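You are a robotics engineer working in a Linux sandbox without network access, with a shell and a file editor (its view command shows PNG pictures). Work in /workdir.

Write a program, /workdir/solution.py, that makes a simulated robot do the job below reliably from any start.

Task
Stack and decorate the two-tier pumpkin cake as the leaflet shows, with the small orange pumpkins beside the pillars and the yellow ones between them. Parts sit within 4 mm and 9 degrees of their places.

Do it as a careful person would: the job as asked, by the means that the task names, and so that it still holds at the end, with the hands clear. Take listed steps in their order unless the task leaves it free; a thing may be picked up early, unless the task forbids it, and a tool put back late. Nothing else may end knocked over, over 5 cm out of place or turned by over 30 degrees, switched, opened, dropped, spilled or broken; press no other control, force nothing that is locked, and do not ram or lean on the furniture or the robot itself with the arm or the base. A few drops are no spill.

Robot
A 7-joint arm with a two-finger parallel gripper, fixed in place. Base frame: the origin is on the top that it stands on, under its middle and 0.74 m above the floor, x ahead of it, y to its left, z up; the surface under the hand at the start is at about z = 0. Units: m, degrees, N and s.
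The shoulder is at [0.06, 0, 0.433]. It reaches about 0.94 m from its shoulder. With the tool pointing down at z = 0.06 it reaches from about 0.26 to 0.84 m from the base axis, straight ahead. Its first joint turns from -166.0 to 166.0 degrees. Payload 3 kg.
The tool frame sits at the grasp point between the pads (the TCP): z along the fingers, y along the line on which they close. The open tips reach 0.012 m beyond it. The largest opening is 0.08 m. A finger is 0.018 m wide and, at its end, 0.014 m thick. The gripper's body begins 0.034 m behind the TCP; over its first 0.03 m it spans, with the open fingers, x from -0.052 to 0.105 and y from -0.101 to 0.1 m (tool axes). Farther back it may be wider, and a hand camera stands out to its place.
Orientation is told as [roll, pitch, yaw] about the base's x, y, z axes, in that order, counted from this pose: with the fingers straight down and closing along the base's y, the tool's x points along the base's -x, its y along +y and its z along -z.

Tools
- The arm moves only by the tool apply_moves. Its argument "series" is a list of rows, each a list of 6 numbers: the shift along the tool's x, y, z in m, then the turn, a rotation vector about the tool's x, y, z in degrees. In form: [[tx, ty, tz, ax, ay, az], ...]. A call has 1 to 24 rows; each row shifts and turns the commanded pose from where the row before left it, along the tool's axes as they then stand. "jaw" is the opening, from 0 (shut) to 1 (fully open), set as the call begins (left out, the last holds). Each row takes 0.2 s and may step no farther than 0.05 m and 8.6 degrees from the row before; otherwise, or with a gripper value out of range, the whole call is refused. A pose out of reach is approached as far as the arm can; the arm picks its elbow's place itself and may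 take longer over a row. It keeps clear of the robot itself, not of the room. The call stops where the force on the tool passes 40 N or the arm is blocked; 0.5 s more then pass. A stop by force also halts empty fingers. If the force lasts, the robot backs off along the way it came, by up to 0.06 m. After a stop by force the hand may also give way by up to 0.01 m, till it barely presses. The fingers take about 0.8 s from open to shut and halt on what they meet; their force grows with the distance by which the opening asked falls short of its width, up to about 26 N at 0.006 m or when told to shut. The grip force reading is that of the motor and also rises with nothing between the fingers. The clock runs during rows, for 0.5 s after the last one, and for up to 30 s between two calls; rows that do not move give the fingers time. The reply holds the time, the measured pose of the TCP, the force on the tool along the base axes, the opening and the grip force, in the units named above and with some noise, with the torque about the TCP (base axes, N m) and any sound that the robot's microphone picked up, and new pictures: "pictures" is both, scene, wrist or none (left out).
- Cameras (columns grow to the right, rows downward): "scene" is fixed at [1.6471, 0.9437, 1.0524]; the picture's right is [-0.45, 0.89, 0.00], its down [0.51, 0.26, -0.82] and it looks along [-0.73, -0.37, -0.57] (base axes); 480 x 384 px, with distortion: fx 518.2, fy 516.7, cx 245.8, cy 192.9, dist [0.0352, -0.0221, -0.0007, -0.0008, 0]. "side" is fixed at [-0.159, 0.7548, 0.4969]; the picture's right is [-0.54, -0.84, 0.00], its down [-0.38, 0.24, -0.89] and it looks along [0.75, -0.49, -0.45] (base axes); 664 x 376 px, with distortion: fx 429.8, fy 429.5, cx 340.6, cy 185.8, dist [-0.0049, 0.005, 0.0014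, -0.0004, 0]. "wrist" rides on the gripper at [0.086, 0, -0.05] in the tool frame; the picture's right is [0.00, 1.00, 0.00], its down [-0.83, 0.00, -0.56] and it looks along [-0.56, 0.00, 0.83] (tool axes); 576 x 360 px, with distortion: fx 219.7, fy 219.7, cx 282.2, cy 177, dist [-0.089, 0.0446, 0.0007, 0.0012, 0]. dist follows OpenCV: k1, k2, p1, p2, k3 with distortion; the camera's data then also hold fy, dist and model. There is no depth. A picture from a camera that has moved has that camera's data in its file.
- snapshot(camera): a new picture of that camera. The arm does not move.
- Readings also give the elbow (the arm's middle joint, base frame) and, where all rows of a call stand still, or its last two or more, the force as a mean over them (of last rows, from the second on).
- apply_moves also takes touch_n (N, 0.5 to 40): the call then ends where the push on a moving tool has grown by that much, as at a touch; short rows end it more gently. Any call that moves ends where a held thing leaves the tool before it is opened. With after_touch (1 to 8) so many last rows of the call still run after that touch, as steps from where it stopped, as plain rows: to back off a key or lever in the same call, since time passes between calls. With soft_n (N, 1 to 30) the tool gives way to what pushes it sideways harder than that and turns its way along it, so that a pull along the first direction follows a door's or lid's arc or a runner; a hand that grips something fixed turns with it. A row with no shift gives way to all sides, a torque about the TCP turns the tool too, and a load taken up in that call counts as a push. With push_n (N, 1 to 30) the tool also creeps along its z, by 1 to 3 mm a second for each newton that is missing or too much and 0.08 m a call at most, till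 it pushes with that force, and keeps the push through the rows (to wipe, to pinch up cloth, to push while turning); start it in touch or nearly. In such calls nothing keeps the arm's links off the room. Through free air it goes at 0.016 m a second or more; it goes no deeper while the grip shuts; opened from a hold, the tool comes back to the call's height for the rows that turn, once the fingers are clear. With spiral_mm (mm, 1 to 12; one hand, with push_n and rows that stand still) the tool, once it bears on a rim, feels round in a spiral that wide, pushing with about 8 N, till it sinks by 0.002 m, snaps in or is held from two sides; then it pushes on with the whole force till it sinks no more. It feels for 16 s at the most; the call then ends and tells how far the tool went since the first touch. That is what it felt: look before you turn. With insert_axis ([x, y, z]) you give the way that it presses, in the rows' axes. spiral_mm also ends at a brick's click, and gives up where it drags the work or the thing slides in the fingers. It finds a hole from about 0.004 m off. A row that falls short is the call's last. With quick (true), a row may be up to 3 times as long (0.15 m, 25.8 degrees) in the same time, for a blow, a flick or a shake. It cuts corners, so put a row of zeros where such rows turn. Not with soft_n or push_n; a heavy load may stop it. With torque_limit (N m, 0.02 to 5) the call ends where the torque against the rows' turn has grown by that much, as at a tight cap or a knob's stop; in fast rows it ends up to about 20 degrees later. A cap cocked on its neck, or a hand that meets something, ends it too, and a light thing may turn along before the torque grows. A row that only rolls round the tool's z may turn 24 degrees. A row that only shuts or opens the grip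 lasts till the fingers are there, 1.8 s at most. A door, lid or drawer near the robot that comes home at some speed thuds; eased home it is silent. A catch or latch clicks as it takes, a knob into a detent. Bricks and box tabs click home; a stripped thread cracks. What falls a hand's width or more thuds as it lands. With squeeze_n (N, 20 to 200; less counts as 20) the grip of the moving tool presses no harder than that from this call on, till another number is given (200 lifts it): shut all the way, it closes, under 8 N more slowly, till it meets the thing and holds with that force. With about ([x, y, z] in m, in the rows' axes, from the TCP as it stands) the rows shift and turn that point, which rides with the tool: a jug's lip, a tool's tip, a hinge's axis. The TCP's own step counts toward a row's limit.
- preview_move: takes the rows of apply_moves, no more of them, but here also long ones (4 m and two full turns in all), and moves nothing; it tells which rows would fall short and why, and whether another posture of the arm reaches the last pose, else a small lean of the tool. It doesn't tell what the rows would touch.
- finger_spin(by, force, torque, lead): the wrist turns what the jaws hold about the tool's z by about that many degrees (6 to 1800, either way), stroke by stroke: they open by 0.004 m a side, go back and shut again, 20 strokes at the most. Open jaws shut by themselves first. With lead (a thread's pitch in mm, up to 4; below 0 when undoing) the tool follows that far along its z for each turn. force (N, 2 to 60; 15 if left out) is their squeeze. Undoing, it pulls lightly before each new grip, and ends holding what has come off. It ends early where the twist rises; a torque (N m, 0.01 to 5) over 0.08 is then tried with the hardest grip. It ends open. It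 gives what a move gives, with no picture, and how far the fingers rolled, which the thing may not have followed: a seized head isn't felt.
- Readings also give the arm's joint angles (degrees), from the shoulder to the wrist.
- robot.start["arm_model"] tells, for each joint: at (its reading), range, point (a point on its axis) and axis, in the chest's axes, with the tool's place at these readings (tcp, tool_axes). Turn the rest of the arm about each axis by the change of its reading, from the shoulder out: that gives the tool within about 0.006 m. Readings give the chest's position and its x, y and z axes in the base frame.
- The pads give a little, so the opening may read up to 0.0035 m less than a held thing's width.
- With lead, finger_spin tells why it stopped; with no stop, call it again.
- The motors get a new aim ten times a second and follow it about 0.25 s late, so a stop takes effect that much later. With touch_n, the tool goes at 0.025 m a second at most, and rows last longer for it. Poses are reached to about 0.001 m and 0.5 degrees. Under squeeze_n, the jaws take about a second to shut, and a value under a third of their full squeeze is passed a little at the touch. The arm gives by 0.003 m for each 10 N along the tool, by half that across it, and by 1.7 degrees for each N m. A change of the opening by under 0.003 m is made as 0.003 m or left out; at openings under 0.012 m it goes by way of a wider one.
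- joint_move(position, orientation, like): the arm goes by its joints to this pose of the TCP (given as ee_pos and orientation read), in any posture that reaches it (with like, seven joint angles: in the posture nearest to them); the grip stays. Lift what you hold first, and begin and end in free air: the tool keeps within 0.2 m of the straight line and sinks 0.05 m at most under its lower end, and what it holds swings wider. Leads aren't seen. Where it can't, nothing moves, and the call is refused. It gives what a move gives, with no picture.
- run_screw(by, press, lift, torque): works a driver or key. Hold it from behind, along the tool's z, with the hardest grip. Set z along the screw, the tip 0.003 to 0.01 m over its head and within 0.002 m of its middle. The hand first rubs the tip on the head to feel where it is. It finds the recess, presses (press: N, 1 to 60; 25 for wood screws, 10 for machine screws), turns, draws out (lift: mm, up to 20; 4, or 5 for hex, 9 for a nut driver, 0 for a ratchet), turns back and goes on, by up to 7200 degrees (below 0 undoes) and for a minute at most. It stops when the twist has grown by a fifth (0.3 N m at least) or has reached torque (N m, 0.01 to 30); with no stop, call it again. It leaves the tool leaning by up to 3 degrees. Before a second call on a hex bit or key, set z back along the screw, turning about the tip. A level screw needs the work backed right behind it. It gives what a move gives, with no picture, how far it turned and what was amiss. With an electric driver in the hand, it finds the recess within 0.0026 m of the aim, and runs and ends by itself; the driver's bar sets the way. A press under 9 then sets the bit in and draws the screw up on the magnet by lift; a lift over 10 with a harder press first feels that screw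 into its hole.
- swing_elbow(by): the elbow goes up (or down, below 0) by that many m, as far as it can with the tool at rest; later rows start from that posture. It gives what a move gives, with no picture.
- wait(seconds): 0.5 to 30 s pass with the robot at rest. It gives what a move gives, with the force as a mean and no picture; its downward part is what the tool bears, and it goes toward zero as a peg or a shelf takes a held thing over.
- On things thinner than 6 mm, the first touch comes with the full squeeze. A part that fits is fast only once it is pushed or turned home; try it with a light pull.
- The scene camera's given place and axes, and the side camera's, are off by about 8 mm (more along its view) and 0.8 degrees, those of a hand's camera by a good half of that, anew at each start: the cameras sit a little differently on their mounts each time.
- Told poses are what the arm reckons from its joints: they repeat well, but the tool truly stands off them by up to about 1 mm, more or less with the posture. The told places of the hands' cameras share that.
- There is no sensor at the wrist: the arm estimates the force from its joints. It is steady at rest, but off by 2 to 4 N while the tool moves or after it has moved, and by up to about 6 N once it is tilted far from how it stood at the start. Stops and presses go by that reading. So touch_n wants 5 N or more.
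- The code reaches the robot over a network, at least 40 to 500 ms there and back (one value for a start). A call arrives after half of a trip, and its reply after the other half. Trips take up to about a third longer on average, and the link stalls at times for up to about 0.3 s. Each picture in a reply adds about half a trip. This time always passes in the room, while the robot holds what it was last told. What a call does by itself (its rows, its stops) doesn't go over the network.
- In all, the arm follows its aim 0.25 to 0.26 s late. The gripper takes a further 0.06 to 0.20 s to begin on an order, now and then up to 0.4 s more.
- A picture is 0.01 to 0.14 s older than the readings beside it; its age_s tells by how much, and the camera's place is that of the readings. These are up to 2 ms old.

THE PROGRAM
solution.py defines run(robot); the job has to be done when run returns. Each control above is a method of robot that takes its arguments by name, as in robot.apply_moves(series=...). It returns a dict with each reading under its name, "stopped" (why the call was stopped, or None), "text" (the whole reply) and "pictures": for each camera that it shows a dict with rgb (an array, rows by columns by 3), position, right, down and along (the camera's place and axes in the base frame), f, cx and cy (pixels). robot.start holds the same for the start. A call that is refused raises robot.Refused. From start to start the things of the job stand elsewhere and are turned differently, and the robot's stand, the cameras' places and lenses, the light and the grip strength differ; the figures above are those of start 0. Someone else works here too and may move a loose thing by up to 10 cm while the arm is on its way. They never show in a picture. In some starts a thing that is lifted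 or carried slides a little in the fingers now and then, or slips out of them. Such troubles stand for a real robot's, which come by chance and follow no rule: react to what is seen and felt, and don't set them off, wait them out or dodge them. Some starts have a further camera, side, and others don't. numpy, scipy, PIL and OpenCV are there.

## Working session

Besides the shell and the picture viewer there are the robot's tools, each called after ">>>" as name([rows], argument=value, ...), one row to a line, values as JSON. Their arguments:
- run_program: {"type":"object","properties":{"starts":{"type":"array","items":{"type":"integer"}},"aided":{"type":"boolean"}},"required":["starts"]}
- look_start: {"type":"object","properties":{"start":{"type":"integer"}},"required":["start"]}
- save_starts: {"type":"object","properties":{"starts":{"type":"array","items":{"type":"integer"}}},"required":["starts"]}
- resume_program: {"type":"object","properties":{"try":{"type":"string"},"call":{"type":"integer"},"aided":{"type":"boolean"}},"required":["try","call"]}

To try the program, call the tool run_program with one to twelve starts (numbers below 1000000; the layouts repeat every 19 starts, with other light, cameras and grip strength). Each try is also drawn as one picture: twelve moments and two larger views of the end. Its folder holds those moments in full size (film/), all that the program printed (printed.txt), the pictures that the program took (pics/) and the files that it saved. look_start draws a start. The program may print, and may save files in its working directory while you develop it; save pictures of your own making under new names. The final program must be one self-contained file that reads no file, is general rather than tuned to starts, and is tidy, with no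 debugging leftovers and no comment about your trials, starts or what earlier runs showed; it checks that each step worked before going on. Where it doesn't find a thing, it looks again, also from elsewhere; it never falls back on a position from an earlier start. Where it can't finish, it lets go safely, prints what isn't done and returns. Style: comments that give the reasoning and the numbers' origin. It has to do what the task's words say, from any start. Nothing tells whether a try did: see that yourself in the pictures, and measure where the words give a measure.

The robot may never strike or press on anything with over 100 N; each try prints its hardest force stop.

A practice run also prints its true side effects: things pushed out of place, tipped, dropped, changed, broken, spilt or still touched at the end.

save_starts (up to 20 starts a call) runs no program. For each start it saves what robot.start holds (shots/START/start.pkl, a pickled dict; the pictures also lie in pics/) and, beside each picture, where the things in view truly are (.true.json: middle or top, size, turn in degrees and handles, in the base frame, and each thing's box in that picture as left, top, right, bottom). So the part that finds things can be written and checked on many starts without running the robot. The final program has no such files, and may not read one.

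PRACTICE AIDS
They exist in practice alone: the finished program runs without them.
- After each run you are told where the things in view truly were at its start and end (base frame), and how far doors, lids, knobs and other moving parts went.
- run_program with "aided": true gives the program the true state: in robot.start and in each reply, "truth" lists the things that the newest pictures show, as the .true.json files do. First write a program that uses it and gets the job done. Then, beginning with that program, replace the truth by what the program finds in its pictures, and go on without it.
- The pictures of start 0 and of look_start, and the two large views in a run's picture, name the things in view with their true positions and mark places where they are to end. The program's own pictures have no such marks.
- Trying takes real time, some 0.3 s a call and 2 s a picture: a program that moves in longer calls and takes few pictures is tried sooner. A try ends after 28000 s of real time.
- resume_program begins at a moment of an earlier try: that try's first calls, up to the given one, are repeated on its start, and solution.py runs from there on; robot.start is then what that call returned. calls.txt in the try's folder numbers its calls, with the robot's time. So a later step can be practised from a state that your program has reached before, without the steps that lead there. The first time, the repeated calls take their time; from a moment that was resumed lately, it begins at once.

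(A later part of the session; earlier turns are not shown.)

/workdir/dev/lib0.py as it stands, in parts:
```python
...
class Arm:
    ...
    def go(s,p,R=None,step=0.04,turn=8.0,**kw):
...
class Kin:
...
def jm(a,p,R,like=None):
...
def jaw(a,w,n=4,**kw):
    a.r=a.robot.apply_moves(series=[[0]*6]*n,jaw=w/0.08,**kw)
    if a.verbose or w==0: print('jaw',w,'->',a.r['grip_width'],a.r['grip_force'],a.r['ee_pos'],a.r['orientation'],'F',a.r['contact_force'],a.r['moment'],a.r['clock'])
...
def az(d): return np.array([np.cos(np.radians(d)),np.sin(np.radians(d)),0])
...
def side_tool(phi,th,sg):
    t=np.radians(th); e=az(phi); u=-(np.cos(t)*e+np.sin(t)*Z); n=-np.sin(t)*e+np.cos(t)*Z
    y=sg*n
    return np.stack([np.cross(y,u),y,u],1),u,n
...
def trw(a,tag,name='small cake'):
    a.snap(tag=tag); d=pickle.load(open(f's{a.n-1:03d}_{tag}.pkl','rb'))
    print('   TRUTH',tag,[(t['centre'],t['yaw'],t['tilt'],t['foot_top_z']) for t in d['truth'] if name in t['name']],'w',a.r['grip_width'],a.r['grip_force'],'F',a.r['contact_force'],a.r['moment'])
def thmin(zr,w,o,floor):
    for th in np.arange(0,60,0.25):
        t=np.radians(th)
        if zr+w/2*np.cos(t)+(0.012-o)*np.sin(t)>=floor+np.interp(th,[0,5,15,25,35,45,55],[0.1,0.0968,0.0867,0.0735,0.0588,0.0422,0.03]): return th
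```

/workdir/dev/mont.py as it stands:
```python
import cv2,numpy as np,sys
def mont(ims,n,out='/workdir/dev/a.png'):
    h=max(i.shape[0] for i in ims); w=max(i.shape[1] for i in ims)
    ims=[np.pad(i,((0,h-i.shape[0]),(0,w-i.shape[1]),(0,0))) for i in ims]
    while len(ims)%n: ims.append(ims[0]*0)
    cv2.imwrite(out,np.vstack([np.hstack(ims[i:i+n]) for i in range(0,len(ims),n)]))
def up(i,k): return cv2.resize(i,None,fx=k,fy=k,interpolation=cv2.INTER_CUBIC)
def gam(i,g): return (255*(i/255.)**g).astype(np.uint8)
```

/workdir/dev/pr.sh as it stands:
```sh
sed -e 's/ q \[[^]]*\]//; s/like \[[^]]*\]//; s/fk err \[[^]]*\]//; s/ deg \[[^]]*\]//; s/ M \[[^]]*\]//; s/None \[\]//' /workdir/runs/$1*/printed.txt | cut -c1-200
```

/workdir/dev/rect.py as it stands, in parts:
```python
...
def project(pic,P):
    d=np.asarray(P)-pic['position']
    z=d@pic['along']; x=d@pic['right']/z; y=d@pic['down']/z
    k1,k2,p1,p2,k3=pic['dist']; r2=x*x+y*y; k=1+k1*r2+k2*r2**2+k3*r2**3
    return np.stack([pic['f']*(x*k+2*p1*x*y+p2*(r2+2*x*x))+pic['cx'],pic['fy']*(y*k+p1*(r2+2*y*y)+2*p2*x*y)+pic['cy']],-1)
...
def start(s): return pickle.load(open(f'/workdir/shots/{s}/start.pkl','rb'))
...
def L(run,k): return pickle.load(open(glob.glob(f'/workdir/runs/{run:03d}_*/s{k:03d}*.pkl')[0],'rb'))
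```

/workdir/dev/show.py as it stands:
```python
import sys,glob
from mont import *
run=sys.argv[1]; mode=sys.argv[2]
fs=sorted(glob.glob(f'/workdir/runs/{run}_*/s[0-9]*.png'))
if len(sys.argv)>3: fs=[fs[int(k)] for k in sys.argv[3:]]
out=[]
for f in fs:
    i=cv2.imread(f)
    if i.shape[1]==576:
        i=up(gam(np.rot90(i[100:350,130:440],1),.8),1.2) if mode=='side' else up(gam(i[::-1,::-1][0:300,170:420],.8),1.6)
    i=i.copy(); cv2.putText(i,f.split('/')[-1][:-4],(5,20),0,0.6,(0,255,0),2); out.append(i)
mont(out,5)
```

>>> resume_program(try="006_start0", call=149, aided=true)

```text
start 0: the program ran to its end; ended at 197 s after 28 calls; force stops 0; side effects: none; picture: runs/017_start0/film.png
truly, at the start (base frame, m): cake pillar middle [0.684, 0.355, 0.07], turned -177.0 degrees; cake pillar middle [0.749, 0.358, 0.07], turned -177.0 degrees; cake pillar middle [0.814, 0.362, 0.07], turned -177.0 degrees; small sugar pumpkin middle [0.262, 0.37, 0.036], turned -178.0 degrees; small sugar pumpkin middle [0.198, 0.368, 0.036], turned -178.0 degrees; small sugar pumpkin middle [0.2, 0.303, 0.036], turned -178.0 degrees; small sugar pumpkin middle [0.265, 0.305, 0.036], turned -178.0 degrees; small sugar pumpkin middle [0.133, 0.365, 0.036], turned -178.0 degrees; small sugar pumpkin middle [0.135, 0.3, 0.036], turned -178.0 degrees; small cake tier middle [0.757, 0.209, 0.073], turned -177.0 degrees; large sugar pumpkin middle [0.244, 0.21, 0.041], turned -178.0 degrees; cinnamon stick middle [0.159, 0.206, 0.032], turned -178.0 degrees; cake leaflet middle [0.465, -0.025, 0.133], turned 180.0 degrees; large cake tier middle [0.465, 0.255, 0.039], turned -180.0 degrees
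truly, at the end (base frame, m): cake pillar middle [0.504, 0.278, 0.07], turned -177.0 degrees; cake pillar middle [0.464, 0.21, 0.07], turned -177.0 degrees; cake pillar middle [0.426, 0.277, 0.07], turned -175.0 degrees; small sugar pumpkin middle [0.262, 0.37, 0.036], turned -178.0 degrees; small sugar pumpkin middle [0.198, 0.368, 0.036], turned -178.0 degrees; small sugar pumpkin middle [0.2, 0.303, 0.036], turned -178.0 degrees; small sugar pumpkin middle [0.265, 0.305, 0.036], turned -178.0 degrees; small sugar pumpkin middle [0.133, 0.365, 0.036], turned -178.0 degrees; small sugar pumpkin middle [0.135, 0.3, 0.036], turned -178.0 degrees; small cake tier middle [0.805, 0.17, 0.062], turned -174.0 degrees; large sugar pumpkin middle [0.244, 0.21, 0.041], turned -178.0 degrees; cinnamon stick middle [0.159, 0.206, 0.032], turned -178.0 degrees; tier board middle [0.755, 0.243, 0.026], turned -177.0 degrees; large cake tier middle [0.465, 0.255, 0.039], turned 180.0 degrees; cake leaflet middle [0.465, -0.025, 0.133], turned 180.0 degrees
jm [0.7091 0.2522 0.2328] err [-0.1 -0.1  0.3] deg [ 0.1  0.1 -0.2] like [  31.   40.    1.   99.  -82.   59. -137.] q [31.4, 40.1, 0.6, 99.1, -81.4, 58.9, -137.3] fk err [ 0.2 -0.5  0.1] F [-0.2, -4.9, -0.4] t 174.4 None
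   TRUTH in [([0.757, 0.209, 0.073], -177.0, 0, [0.04, 0.106])] w 0.0796 0.2 F [1.1, -1.9, -1.4] [-0.09, 0.24, 0.07]
   TRUTH a2 [([0.758, 0.208, 0.074], -176.0, 2, [0.038, 0.11])] w 0.0799 1.0 F [0.0, -4.3, -3.0] [0.09, -0.11, 0.2]
     expect [0.7576 0.2085 0.    ]
   TRUTH a5 [([0.759, 0.206, 0.075], -176.0, 5, [0.034, 0.117])] w 0.0799 0.4 F [0.5, -5.3, -2.8] [0.09, -0.14, 0.23]
     expect [0.7584 0.2077 0.    ]
   TRUTH a8 [([0.761, 0.205, 0.077], -176.0, 8, [0.031, 0.123])] w 0.0799 0.3 F [0.5, -4.4, -4.0] [0.0, -0.18, 0.1]
     expect [0.7594 0.2068 0.    ]
   TRUTH a11 [([0.763, 0.203, 0.078], -176.0, 11, [0.027, 0.129])] w 0.0799 0.3 F [1.6, -5.0, -2.8] [-0.02, -0.03, 0.01]
     expect [0.7604 0.2059 0.    ]
   TRUTH a13 [([0.764, 0.202, 0.079], -176.0, 13, [0.024, 0.133])] w 0.0799 0.4 F [1.3, -5.4, -3.2] [0.06, -0.07, -0.02]
     expect [0.7611 0.2053 0.    ]
   TRUTH a15 [([0.764, 0.202, 0.079], -175.0, 15, [0.022, 0.136])] w 0.0799 0.4 F [1.1, -5.2, -3.1] [0.05, -0.07, -0.05]
     expect [0.7618 0.2047 0.    ]
   TRUTH a17 [([0.767, 0.2, 0.079], -175.0, 17, [0.019, 0.139])] w 0.0799 0.0 F [1.1, -5.0, -3.3] [0.03, -0.2, 0.09]
     expect [0.7625 0.204  0.    ]
   TRUTH a19 [([0.769, 0.198, 0.079], -175.0, 19, [0.016, 0.142])] w 0.0799 0.3 F [0.2, -4.8, -2.4] [0.17, -0.09, 0.06]
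     expect [0.7633 0.2033 0.    ]
   TRUTH a21 [([0.805, 0.17, 0.062], -174.0, 27, [-0.009, 0.133])] w 0.0796 0.0 F [0.6, -3.9, -1.0] [0.14, -0.14, -0.01]
     expect [0.7641 0.2026 0.    ]
   TRUTH a23 [([0.805, 0.17, 0.062], -174.0, 27, [-0.009, 0.133])] w 0.0796 0.0 F [0.8, -3.4, -2.1] [0.13, -0.21, -0.01]
     expect [0.7649 0.2019 0.    ]
   TRUTH a25 [([0.805, 0.17, 0.062], -174.0, 27, [-0.009, 0.133])] w 0.0796 0.0 F [-0.3, -3.8, -2.4] [0.02, -0.12, 0.22]
     expect [0.7657 0.2012 0.    ]
```

```bash
cd /workdir; sh dev/pr.sh 017 | cut -c1-110; cd dev;  python3 show.py 017 side 1 4 6 8 9
```

```text
jm [0.7091 0.2522 0.2328] err [-0.1 -0.1  0.3]   F [-0.2, -4.9, -0.4] t 174.4 None
   TRUTH in [([0.757, 0.209, 0.073], -177.0, 0, [0.04, 0.106])] w 0.0796 0.2 F [1.1, -1.9, -1.4] [-0.09, 0.24,
   TRUTH a2 [([0.758, 0.208, 0.074], -176.0, 2, [0.038, 0.11])] w 0.0799 1.0 F [0.0, -4.3, -3.0] [0.09, -0.11,
     expect [0.7576 0.2085 0.    ]
   TRUTH a5 [([0.759, 0.206, 0.075], -176.0, 5, [0.034, 0.117])] w 0.0799 0.4 F [0.5, -5.3, -2.8] [0.09, -0.14
     expect [0.7584 0.2077 0.    ]
   TRUTH a8 [([0.761, 0.205, 0.077], -176.0, 8, [0.031, 0.123])] w 0.0799 0.3 F [0.5, -4.4, -4.0] [0.0, -0.18,
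     expect [0.7594 0.2068 0.    ]
   TRUTH a11 [([0.763, 0.203, 0.078], -176.0, 11, [0.027, 0.129])] w 0.0799 0.3 F [1.6, -5.0, -2.8] [-0.02, -0
     expect [0.7604 0.2059 0.    ]
   TRUTH a13 [([0.764, 0.202, 0.079], -176.0, 13, [0.024, 0.133])] w 0.0799 0.4 F [1.3, -5.4, -3.2] [0.06, -0.
     expect [0.7611 0.2053 0.    ]
   TRUTH a15 [([0.764, 0.202, 0.079], -175.0, 15, [0.022, 0.136])] w 0.0799 0.4 F [1.1, -5.2, -3.1] [0.05, -0.
     expect [0.7618 0.2047 0.    ]
   TRUTH a17 [([0.767, 0.2, 0.079], -175.0, 17, [0.019, 0.139])] w 0.0799 0.0 F [1.1, -5.0, -3.3] [0.03, -0.2,
     expect [0.7625 0.204  0.    ]
   TRUTH a19 [([0.769, 0.198, 0.079], -175.0, 19, [0.016, 0.142])] w 0.0799 0.3 F [0.2, -4.8, -2.4] [0.17, -0.
     expect [0.7633 0.2033 0.    ]
   TRUTH a21 [([0.805, 0.17, 0.062], -174.0, 27, [-0.009, 0.133])] w 0.0796 0.0 F [0.6, -3.9, -1.0] [0.14, -0.
     expect [0.7641 0.2026 0.    ]
   TRUTH a23 [([0.805, 0.17, 0.062], -174.0, 27, [-0.009, 0.133])] w 0.0796 0.0 F [0.8, -3.4, -2.1] [0.13, -0.
     expect [0.7649 0.2019 0.    ]
   TRUTH a25 [([0.805, 0.17, 0.062], -174.0, 27, [-0.009, 0.133])] w 0.0796 0.0 F [-0.3, -3.8, -2.4] [0.02, -0
     expect [0.7657 0.2012 0.    ]
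```

View /workdir/dev/a.png

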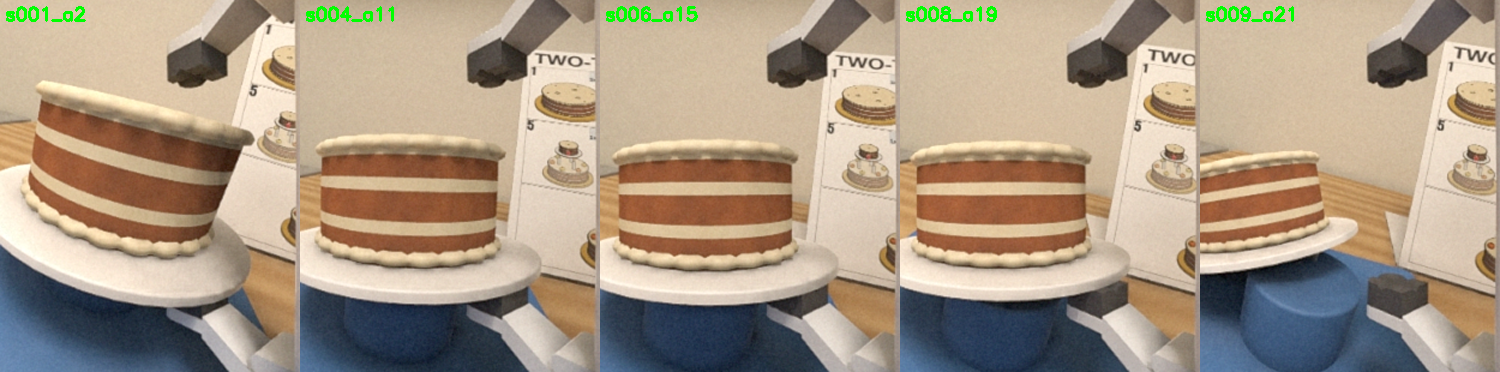

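```bash
cd /workdir; cat dev/lib0.py > solution.py; cat >> solution.py <<'E'
def run(robot):
    a=Arm(robot); st=pickle.load(open('/workdir/shots/0/start.pkl','rb')); a.kin=Kin(st)
    T=np.array([0.757,0.209,0]); phi=151; sg=1; e=az(phi); floor=0.0135
    def pose(al,s,w,o,th=None):
        al=np.radians(al); L=0.098-s
        rim=T+(-0.03+L*np.cos(al))*e+(0.052+L*np.sin(al))*Z
        th=th or thmin(rim[2],w,o,floor); print('   th',th)
        R,u,n=side_tool(phi,th,sg)
        return rim+w/2*n-(0.012-o)*u,R
    jaw(a,0.013); a.go(a.p+0.1*Z)
    p,R=pose(0,-0.01,0.013,0.0035)
    jm(a,p+0.15*Z,R,like=np.array([31,50,0,88,-86,56,-129.]))
    a.go(p,R,step=0.02); trw(a,'pre')
    a.go(*pose(0,0.0,0.013,0.0035),step=0.003); trw(a,'s0')
    a.go(*pose(0,0.011,0.013,0.0035),step=0.002); trw(a,'s11')
    a.go(*pose(3.5,0.012,0.013,0.0065),step=0.001,turn=1); trw(a,'a3.5')
    a.go(*pose(7,0.0125,0.013,0.0095),step=0.001,turn=1); trw(a,'a7')
    jaw(a,0); trw(a,'shut')
    for al,w,th in ((12,0.008,None),(17,0.006,None),(24,0.004,24)):
        a.go(*pose(al,0.008,w,0.011,th),step=0.002,turn=1); trw(a,f'a{al}')
    p,R=a.cmd
    a.go(p+0.04*Z,side_tool(phi,10,sg)[0],step=0.005,turn=2); trw(a,'lift')
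    a.go(p+0.1*Z,side_tool(phi,0,sg)[0],step=0.006,turn=2); a.r=robot.wait(seconds=1); trw(a,'level')
    a.r=robot.wait(seconds=20); trw(a,'later')
E
```

```text
(no output)
```

>>> resume_program(try="006_start0", call=149, aided=true)

```text
start 0: the program ran to its end; ended at 222 s after 28 calls; force stops 1, the hardest at 40 N; side effects: cake upper broken; cake upper is still touched; picture: runs/018_start0/film.png
truly, at the start (base frame, m): cake pillar middle [0.684, 0.355, 0.07], turned -177.0 degrees; cake pillar middle [0.749, 0.358, 0.07], turned -177.0 degrees; cake pillar middle [0.814, 0.362, 0.07], turned -177.0 degrees; small sugar pumpkin middle [0.262, 0.37, 0.036], turned -178.0 degrees; small sugar pumpkin middle [0.198, 0.368, 0.036], turned -178.0 degrees; small sugar pumpkin middle [0.2, 0.303, 0.036], turned -178.0 degrees; small sugar pumpkin middle [0.265, 0.305, 0.036], turned -178.0 degrees; small sugar pumpkin middle [0.133, 0.365, 0.036], turned -178.0 degrees; small sugar pumpkin middle [0.135, 0.3, 0.036], turned -178.0 degrees; small cake tier middle [0.757, 0.209, 0.073], turned -177.0 degrees; large sugar pumpkin middle [0.244, 0.21, 0.041], turned -178.0 degrees; cinnamon stick middle [0.159, 0.206, 0.032], turned -178.0 degrees; cake leaflet middle [0.465, -0.025, 0.133], turned 180.0 degrees; large cake tier middle [0.465, 0.255, 0.039], turned -180.0 degrees
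truly, at the end (base frame, m): cake pillar middle [0.504, 0.278, 0.07], turned -177.0 degrees; cake pillar middle [0.466, 0.21, 0.07], turned -175.0 degrees; cake pillar middle [0.427, 0.278, 0.07], turned -173.0 degrees; small sugar pumpkin middle [0.262, 0.37, 0.036], turned -178.0 degrees; small sugar pumpkin middle [0.198, 0.368, 0.036], turned -178.0 degrees; small sugar pumpkin middle [0.2, 0.303, 0.036], turned -178.0 degrees; small sugar pumpkin middle [0.265, 0.305, 0.036], turned -178.0 degrees; small sugar pumpkin middle [0.133, 0.365, 0.036], turned -178.0 degrees; small sugar pumpkin middle [0.135, 0.3, 0.036], turned -178.0 degrees; small cake tier middle [0.772, 0.2, 0.207], turned -178.0 degrees; large sugar pumpkin middle [0.244, 0.21, 0.041], turned -178.0 degrees; cinnamon stick middle [0.159, 0.206, 0.032], turned -178.0 degrees; tier board middle [0.756, 0.243, 0.026], turned -177.0 degrees; large cake tier middle [0.465, 0.255, 0.039], turned -180.0 degrees; cake leaflet middle [0.465, -0.025, 0.133], turned 180.0 degrees
125] err [ 0.  -0.5  0.2] deg [-0.1  0.  -0.1] like [  26.   35.    1.  108.  -85.   39. -143.] q [26.2, 34.8, 0.6, 108.1, -84.8, 39.2, -142.9] fk err [ 0.2 -0.4  0.2] F [-0.2, -4.2, -0.4] t 174.3 None
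go [0.6869 0.2479 0.0625] err mm [ 1.4  1.  14.6] deg [ 0.1  0.2 -0.7] F [0.8, -2.9, -0.4] M [0.26, 0.11, 0.12] w 0.0126 0.1 q [  28   53   -2   97  -92   38 -131] t 176.7 stopped in row 8: the force on the tool passed its limit at 40 N (the readings are from after the stop); the commanded pose is now the measured one []
   TRUTH pre [([0.757, 0.209, 0.073], -177.0, 0, [0.04, 0.106])] w 0.0126 0.1 F [0.8, -2.9, -0.4] [0.26, 0.11, 0.12]
   th 41.0
   TRUTH s0 [([0.759, 0.207, 0.073], -178.0, 0, [0.04, 0.106])] w 0.0126 0.0 F [2.4, 0.0, 1.6] [0.02, 0.52, -0.09]
   th 41.0
   TRUTH s11 [([0.766, 0.203, 0.073], -177.0, 0, [0.04, 0.106])] w 0.0126 0.2 F [-3.0, -1.1, 0.7] [0.02, 0.24, 0.03]
   th 39.0
   TRUTH a3.5 [([0.767, 0.203, 0.074], -178.0, 3, [0.036, 0.113])] w 0.0126 0.1 F [-2.9, 0.6, -0.6] [0.08, 0.02, 0.01]
   th 37.0
   TRUTH a7 [([0.771, 0.201, 0.075], -177.0, 8, [0.029, 0.121])] w 0.0126 0.0 F [-1.6, -1.2, -0.8] [0.21, -0.17, 0.12]
jaw 0 -> 0.0079 25.8 [0.7119, 0.2346, 0.0715] [53.9, 0.3, -118.5] F [1.0, -1.4, 2.1] [-0.02, -0.4, 0.01] 187.0
   TRUTH shut [([0.772, 0.2, 0.076], -178.0, 8, [0.03, 0.122])] w 0.0079 25.8 F [1.0, -1.4, 2.1] [-0.02, -0.4, 0.01]
   th 33.5
go [0.7074 0.2365 0.0746] err mm [ 2.4 -2.5  1.4] deg [-0.3 -0.5  0.1] F [4.7, -4.5, -0.1] M [-0.05, -0.27, -0.09] w 0.0061 26.5 q [  31   56   -5   95  -99   42 -124] t 188.8 None []
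   TRUTH a12 [([0.771, 0.2, 0.078], -177.0, 10, [0.028, 0.127])] w 0.0061 26.5 F [4.7, -4.5, -0.1] [-0.05, -0.27, -0.09]
   th 29.0
go [0.7085 0.2359 0.0814] err mm [ 1.6 -1.6  0.7] deg [-0.4 -0.5  0.3] F [2.3, -5.7, 0.0] M [0.0, -0.37, -0.08] w 0.004 25.6 q [  33   56   -6   95 -101   46 -121] t 190.8 None []
   TRUTH a17 [([0.771, 0.2, 0.079], -177.0, 14, [0.023, 0.134])] w 0.004 25.6 F [2.3, -5.7, 0.0] [0.0, -0.37, -0.08]
   th 24
   TRUTH a24 [([0.773, 0.199, 0.079], -176.0, 22, [0.014, 0.145])] w 0.0018 26.1 F [2.4, -5.1, -2.1] [0.07, -0.14, -0.02]
   TRUTH lift [([0.773, 0.199, 0.135], -177.0, 10, [0.086, 0.183])] w 0.0022 25.9 F [0.7, -5.4, -6.8] [0.06, -0.1, 0.22]
   TRUTH level [([0.772, 0.2, 0.207], -178.0, 0, [0.174, 0.24])] w 0.0022 25.9 F [1.2, -5.6, -6.9] [-0.05, -0.16, 0.19]
   TRUTH later [([0.772, 0.2, 0.207], -178.0, 0, [0.174, 0.24])] w 0.0022 25.9 F [1.2, -5.7, -6.8] [-0.05, -0.15, 0.19]
```

```bash
cd /workdir; sh dev/pr.sh 018 | cut -c1-130 | head -12; cd dev;  python3 show.py 018 side 1 2 3 4 5 6 7 8 9 10
```

```text
   th 41.0
jm [0.6869 0.2479 0.2125] err [ 0.  -0.5  0.2]   F [-0.2, -4.2, -0.4] t 174.3 None
go [0.6869 0.2479 0.0625] err mm [ 1.4  1.  14.6] F [0.8, -2.9, -0.4] w 0.0126 0.1 t 176.7 stopped in row 8: the force on the tool
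   TRUTH pre [([0.757, 0.209, 0.073], -177.0, 0, [0.04, 0.106])] w 0.0126 0.1 F [0.8, -2.9, -0.4] [0.26, 0.11, 0.12]
   th 41.0
   TRUTH s0 [([0.759, 0.207, 0.073], -178.0, 0, [0.04, 0.106])] w 0.0126 0.0 F [2.4, 0.0, 1.6] [0.02, 0.52, -0.09]
   th 41.0
   TRUTH s11 [([0.766, 0.203, 0.073], -177.0, 0, [0.04, 0.106])] w 0.0126 0.2 F [-3.0, -1.1, 0.7] [0.02, 0.24, 0.03]
   th 39.0
   TRUTH a3.5 [([0.767, 0.203, 0.074], -178.0, 3, [0.036, 0.113])] w 0.0126 0.1 F [-2.9, 0.6, -0.6] [0.08, 0.02, 0.01]
   th 37.0
   TRUTH a7 [([0.771, 0.201, 0.075], -177.0, 8, [0.029, 0.121])] w 0.0126 0.0 F [-1.6, -1.2, -0.8] [0.21, -0.17, 0.12]
```

View /workdir/dev/a.png

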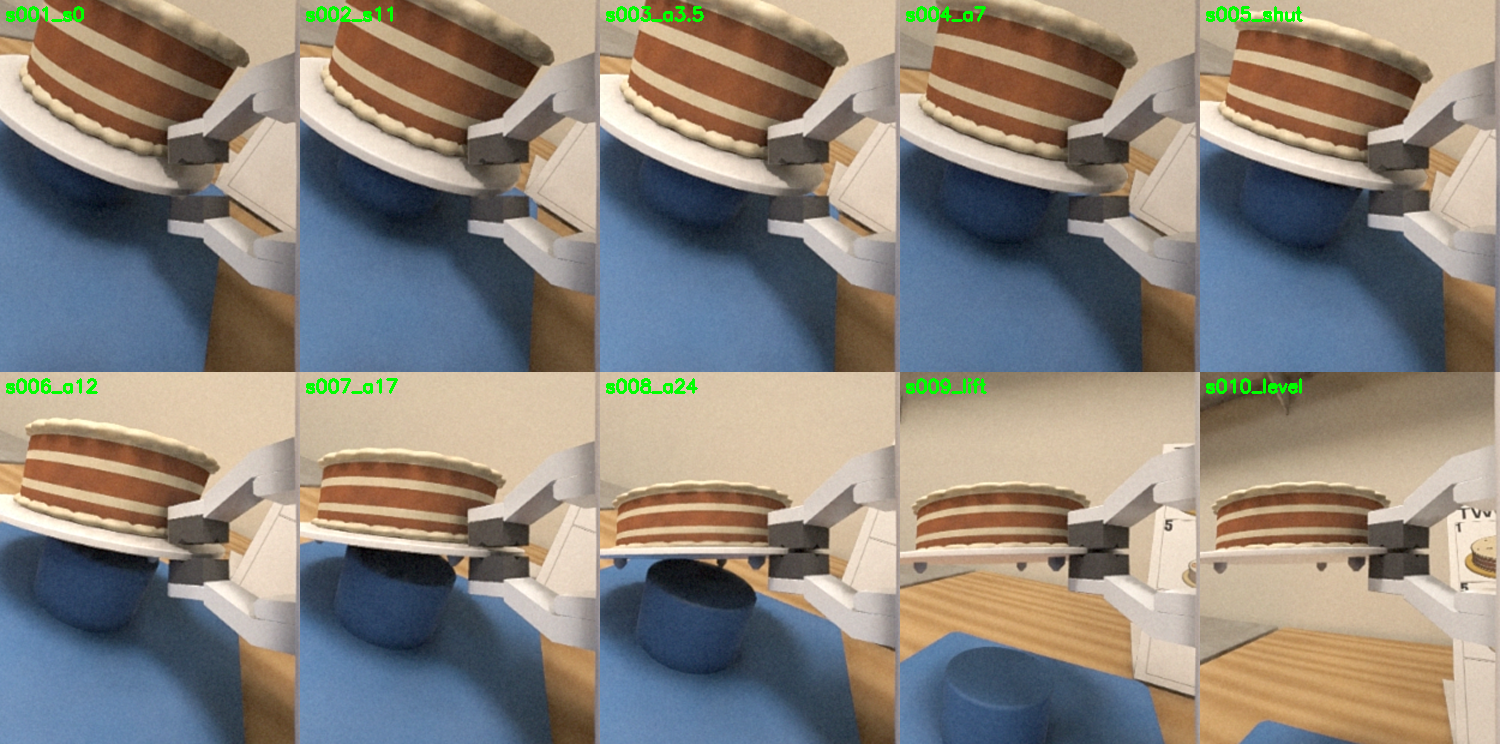

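```bash
cd /workdir; sh dev/pr.sh 008 | cut -c1-130 ; cd dev;  python3 show.py 008 side 1 2 3 4 7; ls ../runs/018_start0
```

```text
jaw 0.016 -> 0.0155 0.2 [0.4282, 0.2756, 0.2399] [-0.5, -25.2, 25.2] F [0.6, -0.4, 0.4] [0.13, 0.27, -0.03] 168.0
go [0.4282 0.2756 0.3399] err mm [-0.2  0.3  0. ] F [1.1, 0.0, -0.6] w 0.0155 0.1 t 169.7 
jm [0.6912 0.2551 0.2247] err [ 0.  -0.6 -0.4]   F [-0.3, -3.8, -0.1] t 174.4 None
go [0.6912 0.2551 0.0947] err mm [-0.1 -0.   0.1] F [0.5, -3.0, 0.5] w 0.0155 0.0 t 176.6 
go [0.6912 0.2551 0.0747] err mm [-0.1  0.1  0.1] F [1.2, -2.9, 0.4] w 0.0155 0.0 t 178.1 
go [0.7027 0.247  0.0605] err mm [ 0.5 -0.5  0.5] F [-1.5, -2.0, 0.5] w 0.0155 0.0 t 180.5 
jaw 0 -> 0.0079 26.2 [0.7034, 0.2468, 0.0619] [45.3, 0.0, -125.1] F [0.6, -2.7, 2.3] [0.11, -0.11, 0.14] 182.5
go [0.701  0.2482 0.0683] err mm [ 1.  -0.3 -4.2] F [-0.4, -2.8, 0.0] w 0.0 20.5 t 183.8 stopped in row 3: the held thing left the
go [0.7007 0.2484 0.0754] err mm [ 0.1 -0.  -0.1] F [1.3, -3.4, -1.3] w 0.0 20.1 t 185.8 
go [0.7014 0.248  0.0827] err mm [-0.4  0.  -0.3] F [0.1, -4.3, -1.5] w 0.0 20.8 t 187.6 
go [0.7028 0.2469 0.0897] err mm [-0.2  0.3  0.4] F [0.4, -5.2, -1.3] w 0.0 20.4 t 189.1 
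go [0.7048 0.2456 0.0959] err mm [-0.4  0.2  0.1] F [0.7, -5.1, -2.6] w 0.0 20.4 t 190.7 
go [0.7048 0.2456 0.1259] err mm [-0.1 -0.1 -0. ] F [1.4, -4.6, -1.1] w 0.0 20.3 t 192.9 
TRUTH small cake [([0.766, 0.201, 0.073], -180.0, 0, [0.04, 0.106])]
go [0.7048 0.2456 0.1559] err mm [-0.2  0.2 -0.2] F [1.4, -6.0, -3.2] w 0.0 20.8 t 196.7 
[1.42, -6.04, -3.13] [-0.08, -0.27, 0.25]
TRUTH small cake [([0.766, 0.201, 0.073], -180.0, 0, [0.04, 0.106])]
TRUTH small cake [([0.766, 0.201, 0.073], -180.0, 0, [0.04, 0.106])]
calls.txt
film
film.png
pics
printed.txt
s000_pre.pkl
s000_pre.png
s001_s0.pkl
s001_s0.png
s002_s11.pkl
s002_s11.png
s003_a3.5.pkl
s003_a3.5.png
s004_a7.pkl
s004_a7.png
s005_shut.pkl
s005_shut.png
s006_a12.pkl
s006_a12.png
s007_a17.pkl
s007_a17.png
s008_a24.pkl
s008_a24.png
s009_lift.pkl
s009_lift.png
s010_level.pkl
s010_level.png
s011_later.pkl
s011_later.png
solution.py
```

View /workdir/dev/a.png

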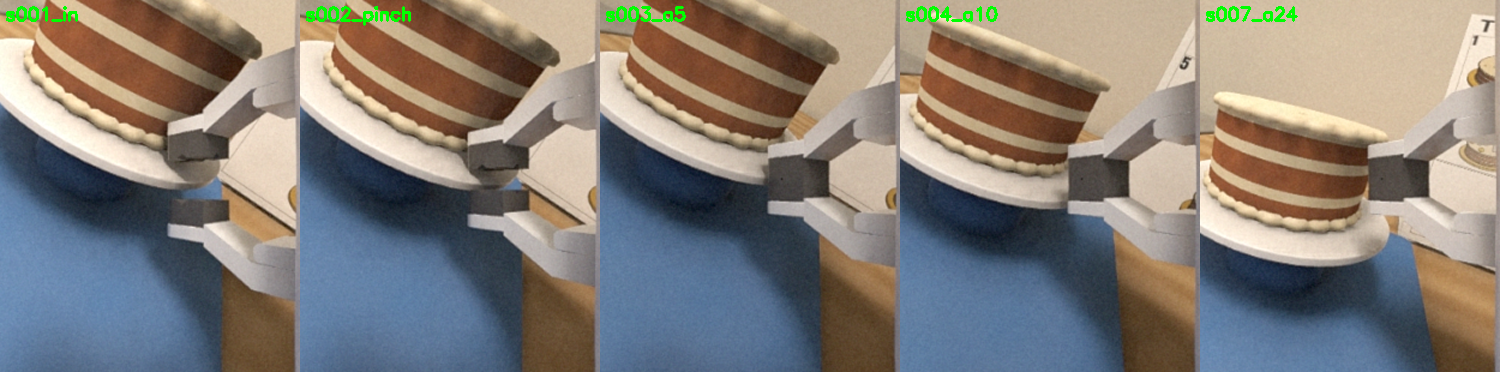

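```bash
cd /workdir/dev; cat > ov.py <<'E'
from rect import *; from mont import *; import sys
from scipy.spatial.transform import Rotation as Rot
run=int(sys.argv[1]); phi=np.radians(float(sys.argv[2])); ims=[]
for k in sys.argv[3:]:
    p=L(run,int(k)); t=[t for t in p['truth'] if 'small cake' in t['name']][0]
    e=np.array([np.cos(phi),np.sin(phi),0]); Rm=Rot.from_rotvec(np.cross(e,[0,0,1])*np.radians(t['tilt'])).as_matrix()
    im=up(gam(p['rgb'][...,::-1].copy(),.8),2.5); a=np.linspace(0,2*np.pi,90)
    for r,z,c in ((0.068,-0.021,(0,255,0)),(0.068,-0.017,(0,255,0)),(0.045,0.033,(255,0,0)),(0.045,-0.017,(255,0,0))):
        P=t['centre']+np.c_[r*np.cos(a),r*np.sin(a),0*a+z]@Rm.T
        for u in (project(p,P)+.5)*2.5-.5: cv2.circle(im,tuple(np.round(u).astype(int)),1,c,-1)
    im=np.rot90(im[250:850,350:900],1).copy(); cv2.putText(im,f"{k} w={p['w']} {t['size']}",(5,20),0,0.6,(0,255,0),2); ims.append(im)
mont(ims,3)
E
python3 ov.py 18 151 3 4 5 6 7 10
```

```text
(no output)
```

View /workdir/dev/a.png

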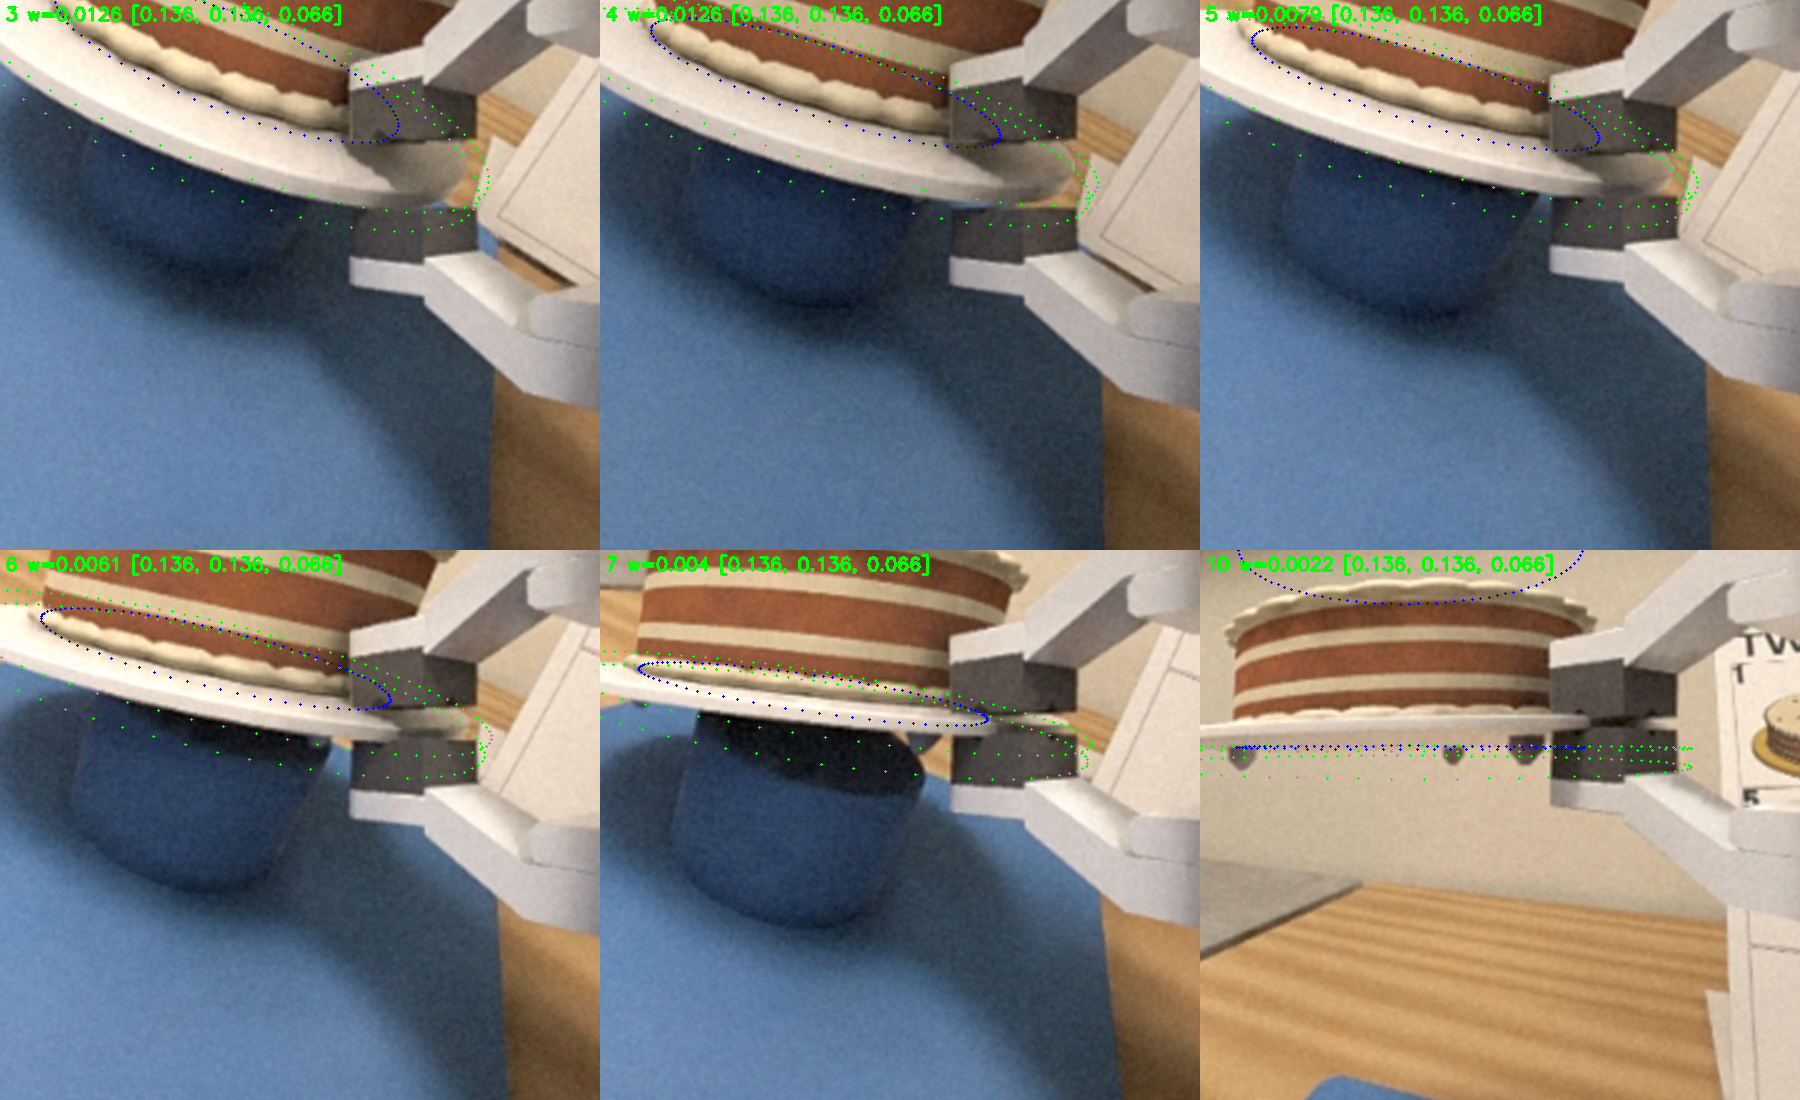

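```bash
cd /workdir; cat >> dev/lib0.py <<'E'
class Tier:
    def __init__(s,a,phi=151,floor=0.0145):
        s.a=a; s.T=np.array([0.757,0.209,0]); s.phi=phi; s.e=az(phi); s.floor=floor
    def pose(s,al,sh,w,o,th=None):
        al=np.radians(al); L=0.098-sh
        rim=s.T+(-0.03+L*np.cos(al))*s.e+(0.052+L*np.sin(al))*Z
        th=thmin(rim[2],w,o,s.floor) if th is None else th
        R,u,n=side_tool(s.phi,th,1)
        return rim+w/2*n-(0.012-o)*u,R
def begin(robot):
    a=Arm(robot); st=pickle.load(open('/workdir/shots/0/start.pkl','rb')); a.kin=Kin(st); return a
E
cat dev/lib0.py > solution.py; cat >> solution.py <<'E'
def run(robot):
    a=begin(robot); t=Tier(a); pose=t.pose
    jaw(a,0.013); a.go(a.p+0.1*Z)
    p,R=pose(0,-0.01,0.013,0.0035)
    jm(a,p+0.15*Z,R,like=np.array([31,50,0,88,-86,56,-129.]))
    a.go(p+0.015*Z,R,step=0.02);a.go(p,R,step=0.003); trw(a,'pre')
    a.go(*pose(0,0.0,0.013,0.0035),step=0.003)
    a.go(*pose(0,0.011,0.013,0.0035),step=0.002); trw(a,'s11')
    a.go(*pose(3.5,0.012,0.013,0.005),step=0.001,turn=1)
    a.go(*pose(7,0.0125,0.013,0.007),step=0.001,turn=1); trw(a,'a7')
    jaw(a,0,1); trw(a,'shut')
    for t in (1,2,4,10):
        a.r=robot.wait(seconds=t); trw(a,f'w{t}')
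E
```

```text
(no output)
```

>>> resume_program(try="006_start0", call=149, aided=true)

```text
start 0: the program ran to its end; ended at 208 s after 22 calls; force stops 0; side effects: cake upper is still touched; picture: runs/019_start0/film.png
truly, at the start (base frame, m): cake pillar middle [0.684, 0.355, 0.07], turned -177.0 degrees; cake pillar middle [0.749, 0.358, 0.07], turned -177.0 degrees; cake pillar middle [0.814, 0.362, 0.07], turned -177.0 degrees; small sugar pumpkin middle [0.262, 0.37, 0.036], turned -178.0 degrees; small sugar pumpkin middle [0.198, 0.368, 0.036], turned -178.0 degrees; small sugar pumpkin middle [0.2, 0.303, 0.036], turned -178.0 degrees; small sugar pumpkin middle [0.265, 0.305, 0.036], turned -178.0 degrees; small sugar pumpkin middle [0.133, 0.365, 0.036], turned -178.0 degrees; small sugar pumpkin middle [0.135, 0.3, 0.036], turned -178.0 degrees; small cake tier middle [0.757, 0.209, 0.073], turned -177.0 degrees; large sugar pumpkin middle [0.244, 0.21, 0.041], turned -178.0 degrees; cinnamon stick middle [0.159, 0.206, 0.032], turned -178.0 degrees; cake leaflet middle [0.465, -0.025, 0.133], turned 180.0 degrees; large cake tier middle [0.465, 0.255, 0.039], turned -180.0 degrees
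truly, at the end (base frame, m): cake pillar middle [0.504, 0.278, 0.07], turned -177.0 degrees; cake pillar middle [0.466, 0.21, 0.07], turned -172.0 degrees; cake pillar middle [0.427, 0.278, 0.07], turned -168.0 degrees; small sugar pumpkin middle [0.262, 0.37, 0.036], turned -178.0 degrees; small sugar pumpkin middle [0.198, 0.368, 0.036], turned -178.0 degrees; small sugar pumpkin middle [0.2, 0.303, 0.036], turned -178.0 degrees; small sugar pumpkin middle [0.265, 0.305, 0.036], turned -178.0 degrees; small sugar pumpkin middle [0.133, 0.365, 0.036], turned -178.0 degrees; small sugar pumpkin middle [0.135, 0.3, 0.036], turned -178.0 degrees; small cake tier middle [0.772, 0.2, 0.076], turned -176.0 degrees; large sugar pumpkin middle [0.244, 0.21, 0.041], turned -178.0 degrees; cinnamon stick middle [0.159, 0.206, 0.032], turned -178.0 degrees; tier board middle [0.755, 0.243, 0.026], turned -177.0 degrees; large cake tier middle [0.465, 0.255, 0.039], turned -180.0 degrees; cake leaflet middle [0.465, -0.025, 0.133], turned 180.0 degrees
jm [0.687  0.2478 0.2125] err [ 0.5 -0.3  0.5] deg [ 0.  -0.2 -0. ] like [  26.   35.    1.  108.  -84.   39. -144.] q [25.9, 34.8, 0.7, 108.1, -84.4, 38.6, -143.3] fk err [-0.3 -0.5 -0.8] F [-0.5, -4.1, -0.5] t 174.3 None
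go [0.687  0.2478 0.0625] err mm [1.6 0.3 2.4] deg [ 0.7  1.6 -0.7] F [4.8, -3.1, 2.0] M [0.15, 0.49, 0.02] w 0.0126 0.0 q [  27   55   -1   96  -91   36 -133] t 178.1 None []
   TRUTH pre [([0.757, 0.209, 0.073], -177.0, 0, [0.04, 0.106])] w 0.0126 0.0 F [4.8, -3.1, 2.0] [0.15, 0.49, 0.02]
   TRUTH s11 [([0.766, 0.204, 0.073], -176.0, 0, [0.04, 0.106])] w 0.0126 0.5 F [-3.2, -2.4, 0.2] [0.14, -0.06, 0.13]
   TRUTH a7 [([0.77, 0.202, 0.075], -176.0, 7, [0.031, 0.12])] w 0.0126 0.0 F [-0.2, -2.0, -1.9] [0.18, 0.03, 0.09]
jaw 0 -> 0.0072 26.4 [0.7097, 0.2352, 0.073] [53.9, 0.1, -119.0] F [0.7, -2.6, 1.6] [0.03, -0.3, 0.0] 186.9
   TRUTH shut [([0.772, 0.2, 0.077], -176.0, 9, [0.03, 0.124])] w 0.0072 26.4 F [0.7, -2.6, 1.6] [0.03, -0.3, 0.0]
   TRUTH w1 [([0.772, 0.2, 0.077], -176.0, 9, [0.03, 0.124])] w 0.0072 26.0 F [0.2, -2.4, 2.2] [0.01, -0.34, 0.0]
   TRUTH w2 [([0.772, 0.2, 0.077], -176.0, 9, [0.03, 0.124])] w 0.0072 25.9 F [0.3, -2.4, 2.0] [0.0, -0.35, -0.02]
   TRUTH w4 [([0.772, 0.2, 0.077], -176.0, 8, [0.03, 0.123])] w 0.0072 26.3 F [1.3, -2.7, 1.8] [0.02, -0.34, 0.02]
   TRUTH w10 [([0.772, 0.2, 0.076], -176.0, 8, [0.03, 0.123])] w 0.0068 26.3 F [0.9, -2.8, 2.2] [0.04, -0.3, 0.01]
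```

```bash
cd /workdir; cat runs/019*/calls.txt | tail -22; cd dev;  python3 show.py 019 side 2 3 4 6 7
```

```text
150 168.0 s apply_moves
151 169.7 s apply_moves
152 174.3 s joint_move
153 176.4 s apply_moves
154 178.1 s apply_moves
155 178.3 s snapshot
156 179.9 s apply_moves
157 181.8 s apply_moves
158 182.0 s snapshot
159 183.9 s apply_moves
160 185.6 s apply_moves
161 185.8 s snapshot
162 186.9 s apply_moves
163 187.1 s snapshot
164 188.9 s wait
165 189.1 s snapshot
166 191.9 s wait
167 192.1 s snapshot
168 196.9 s wait
169 197.1 s snapshot
170 207.9 s wait
171 208.0 s snapshot
```

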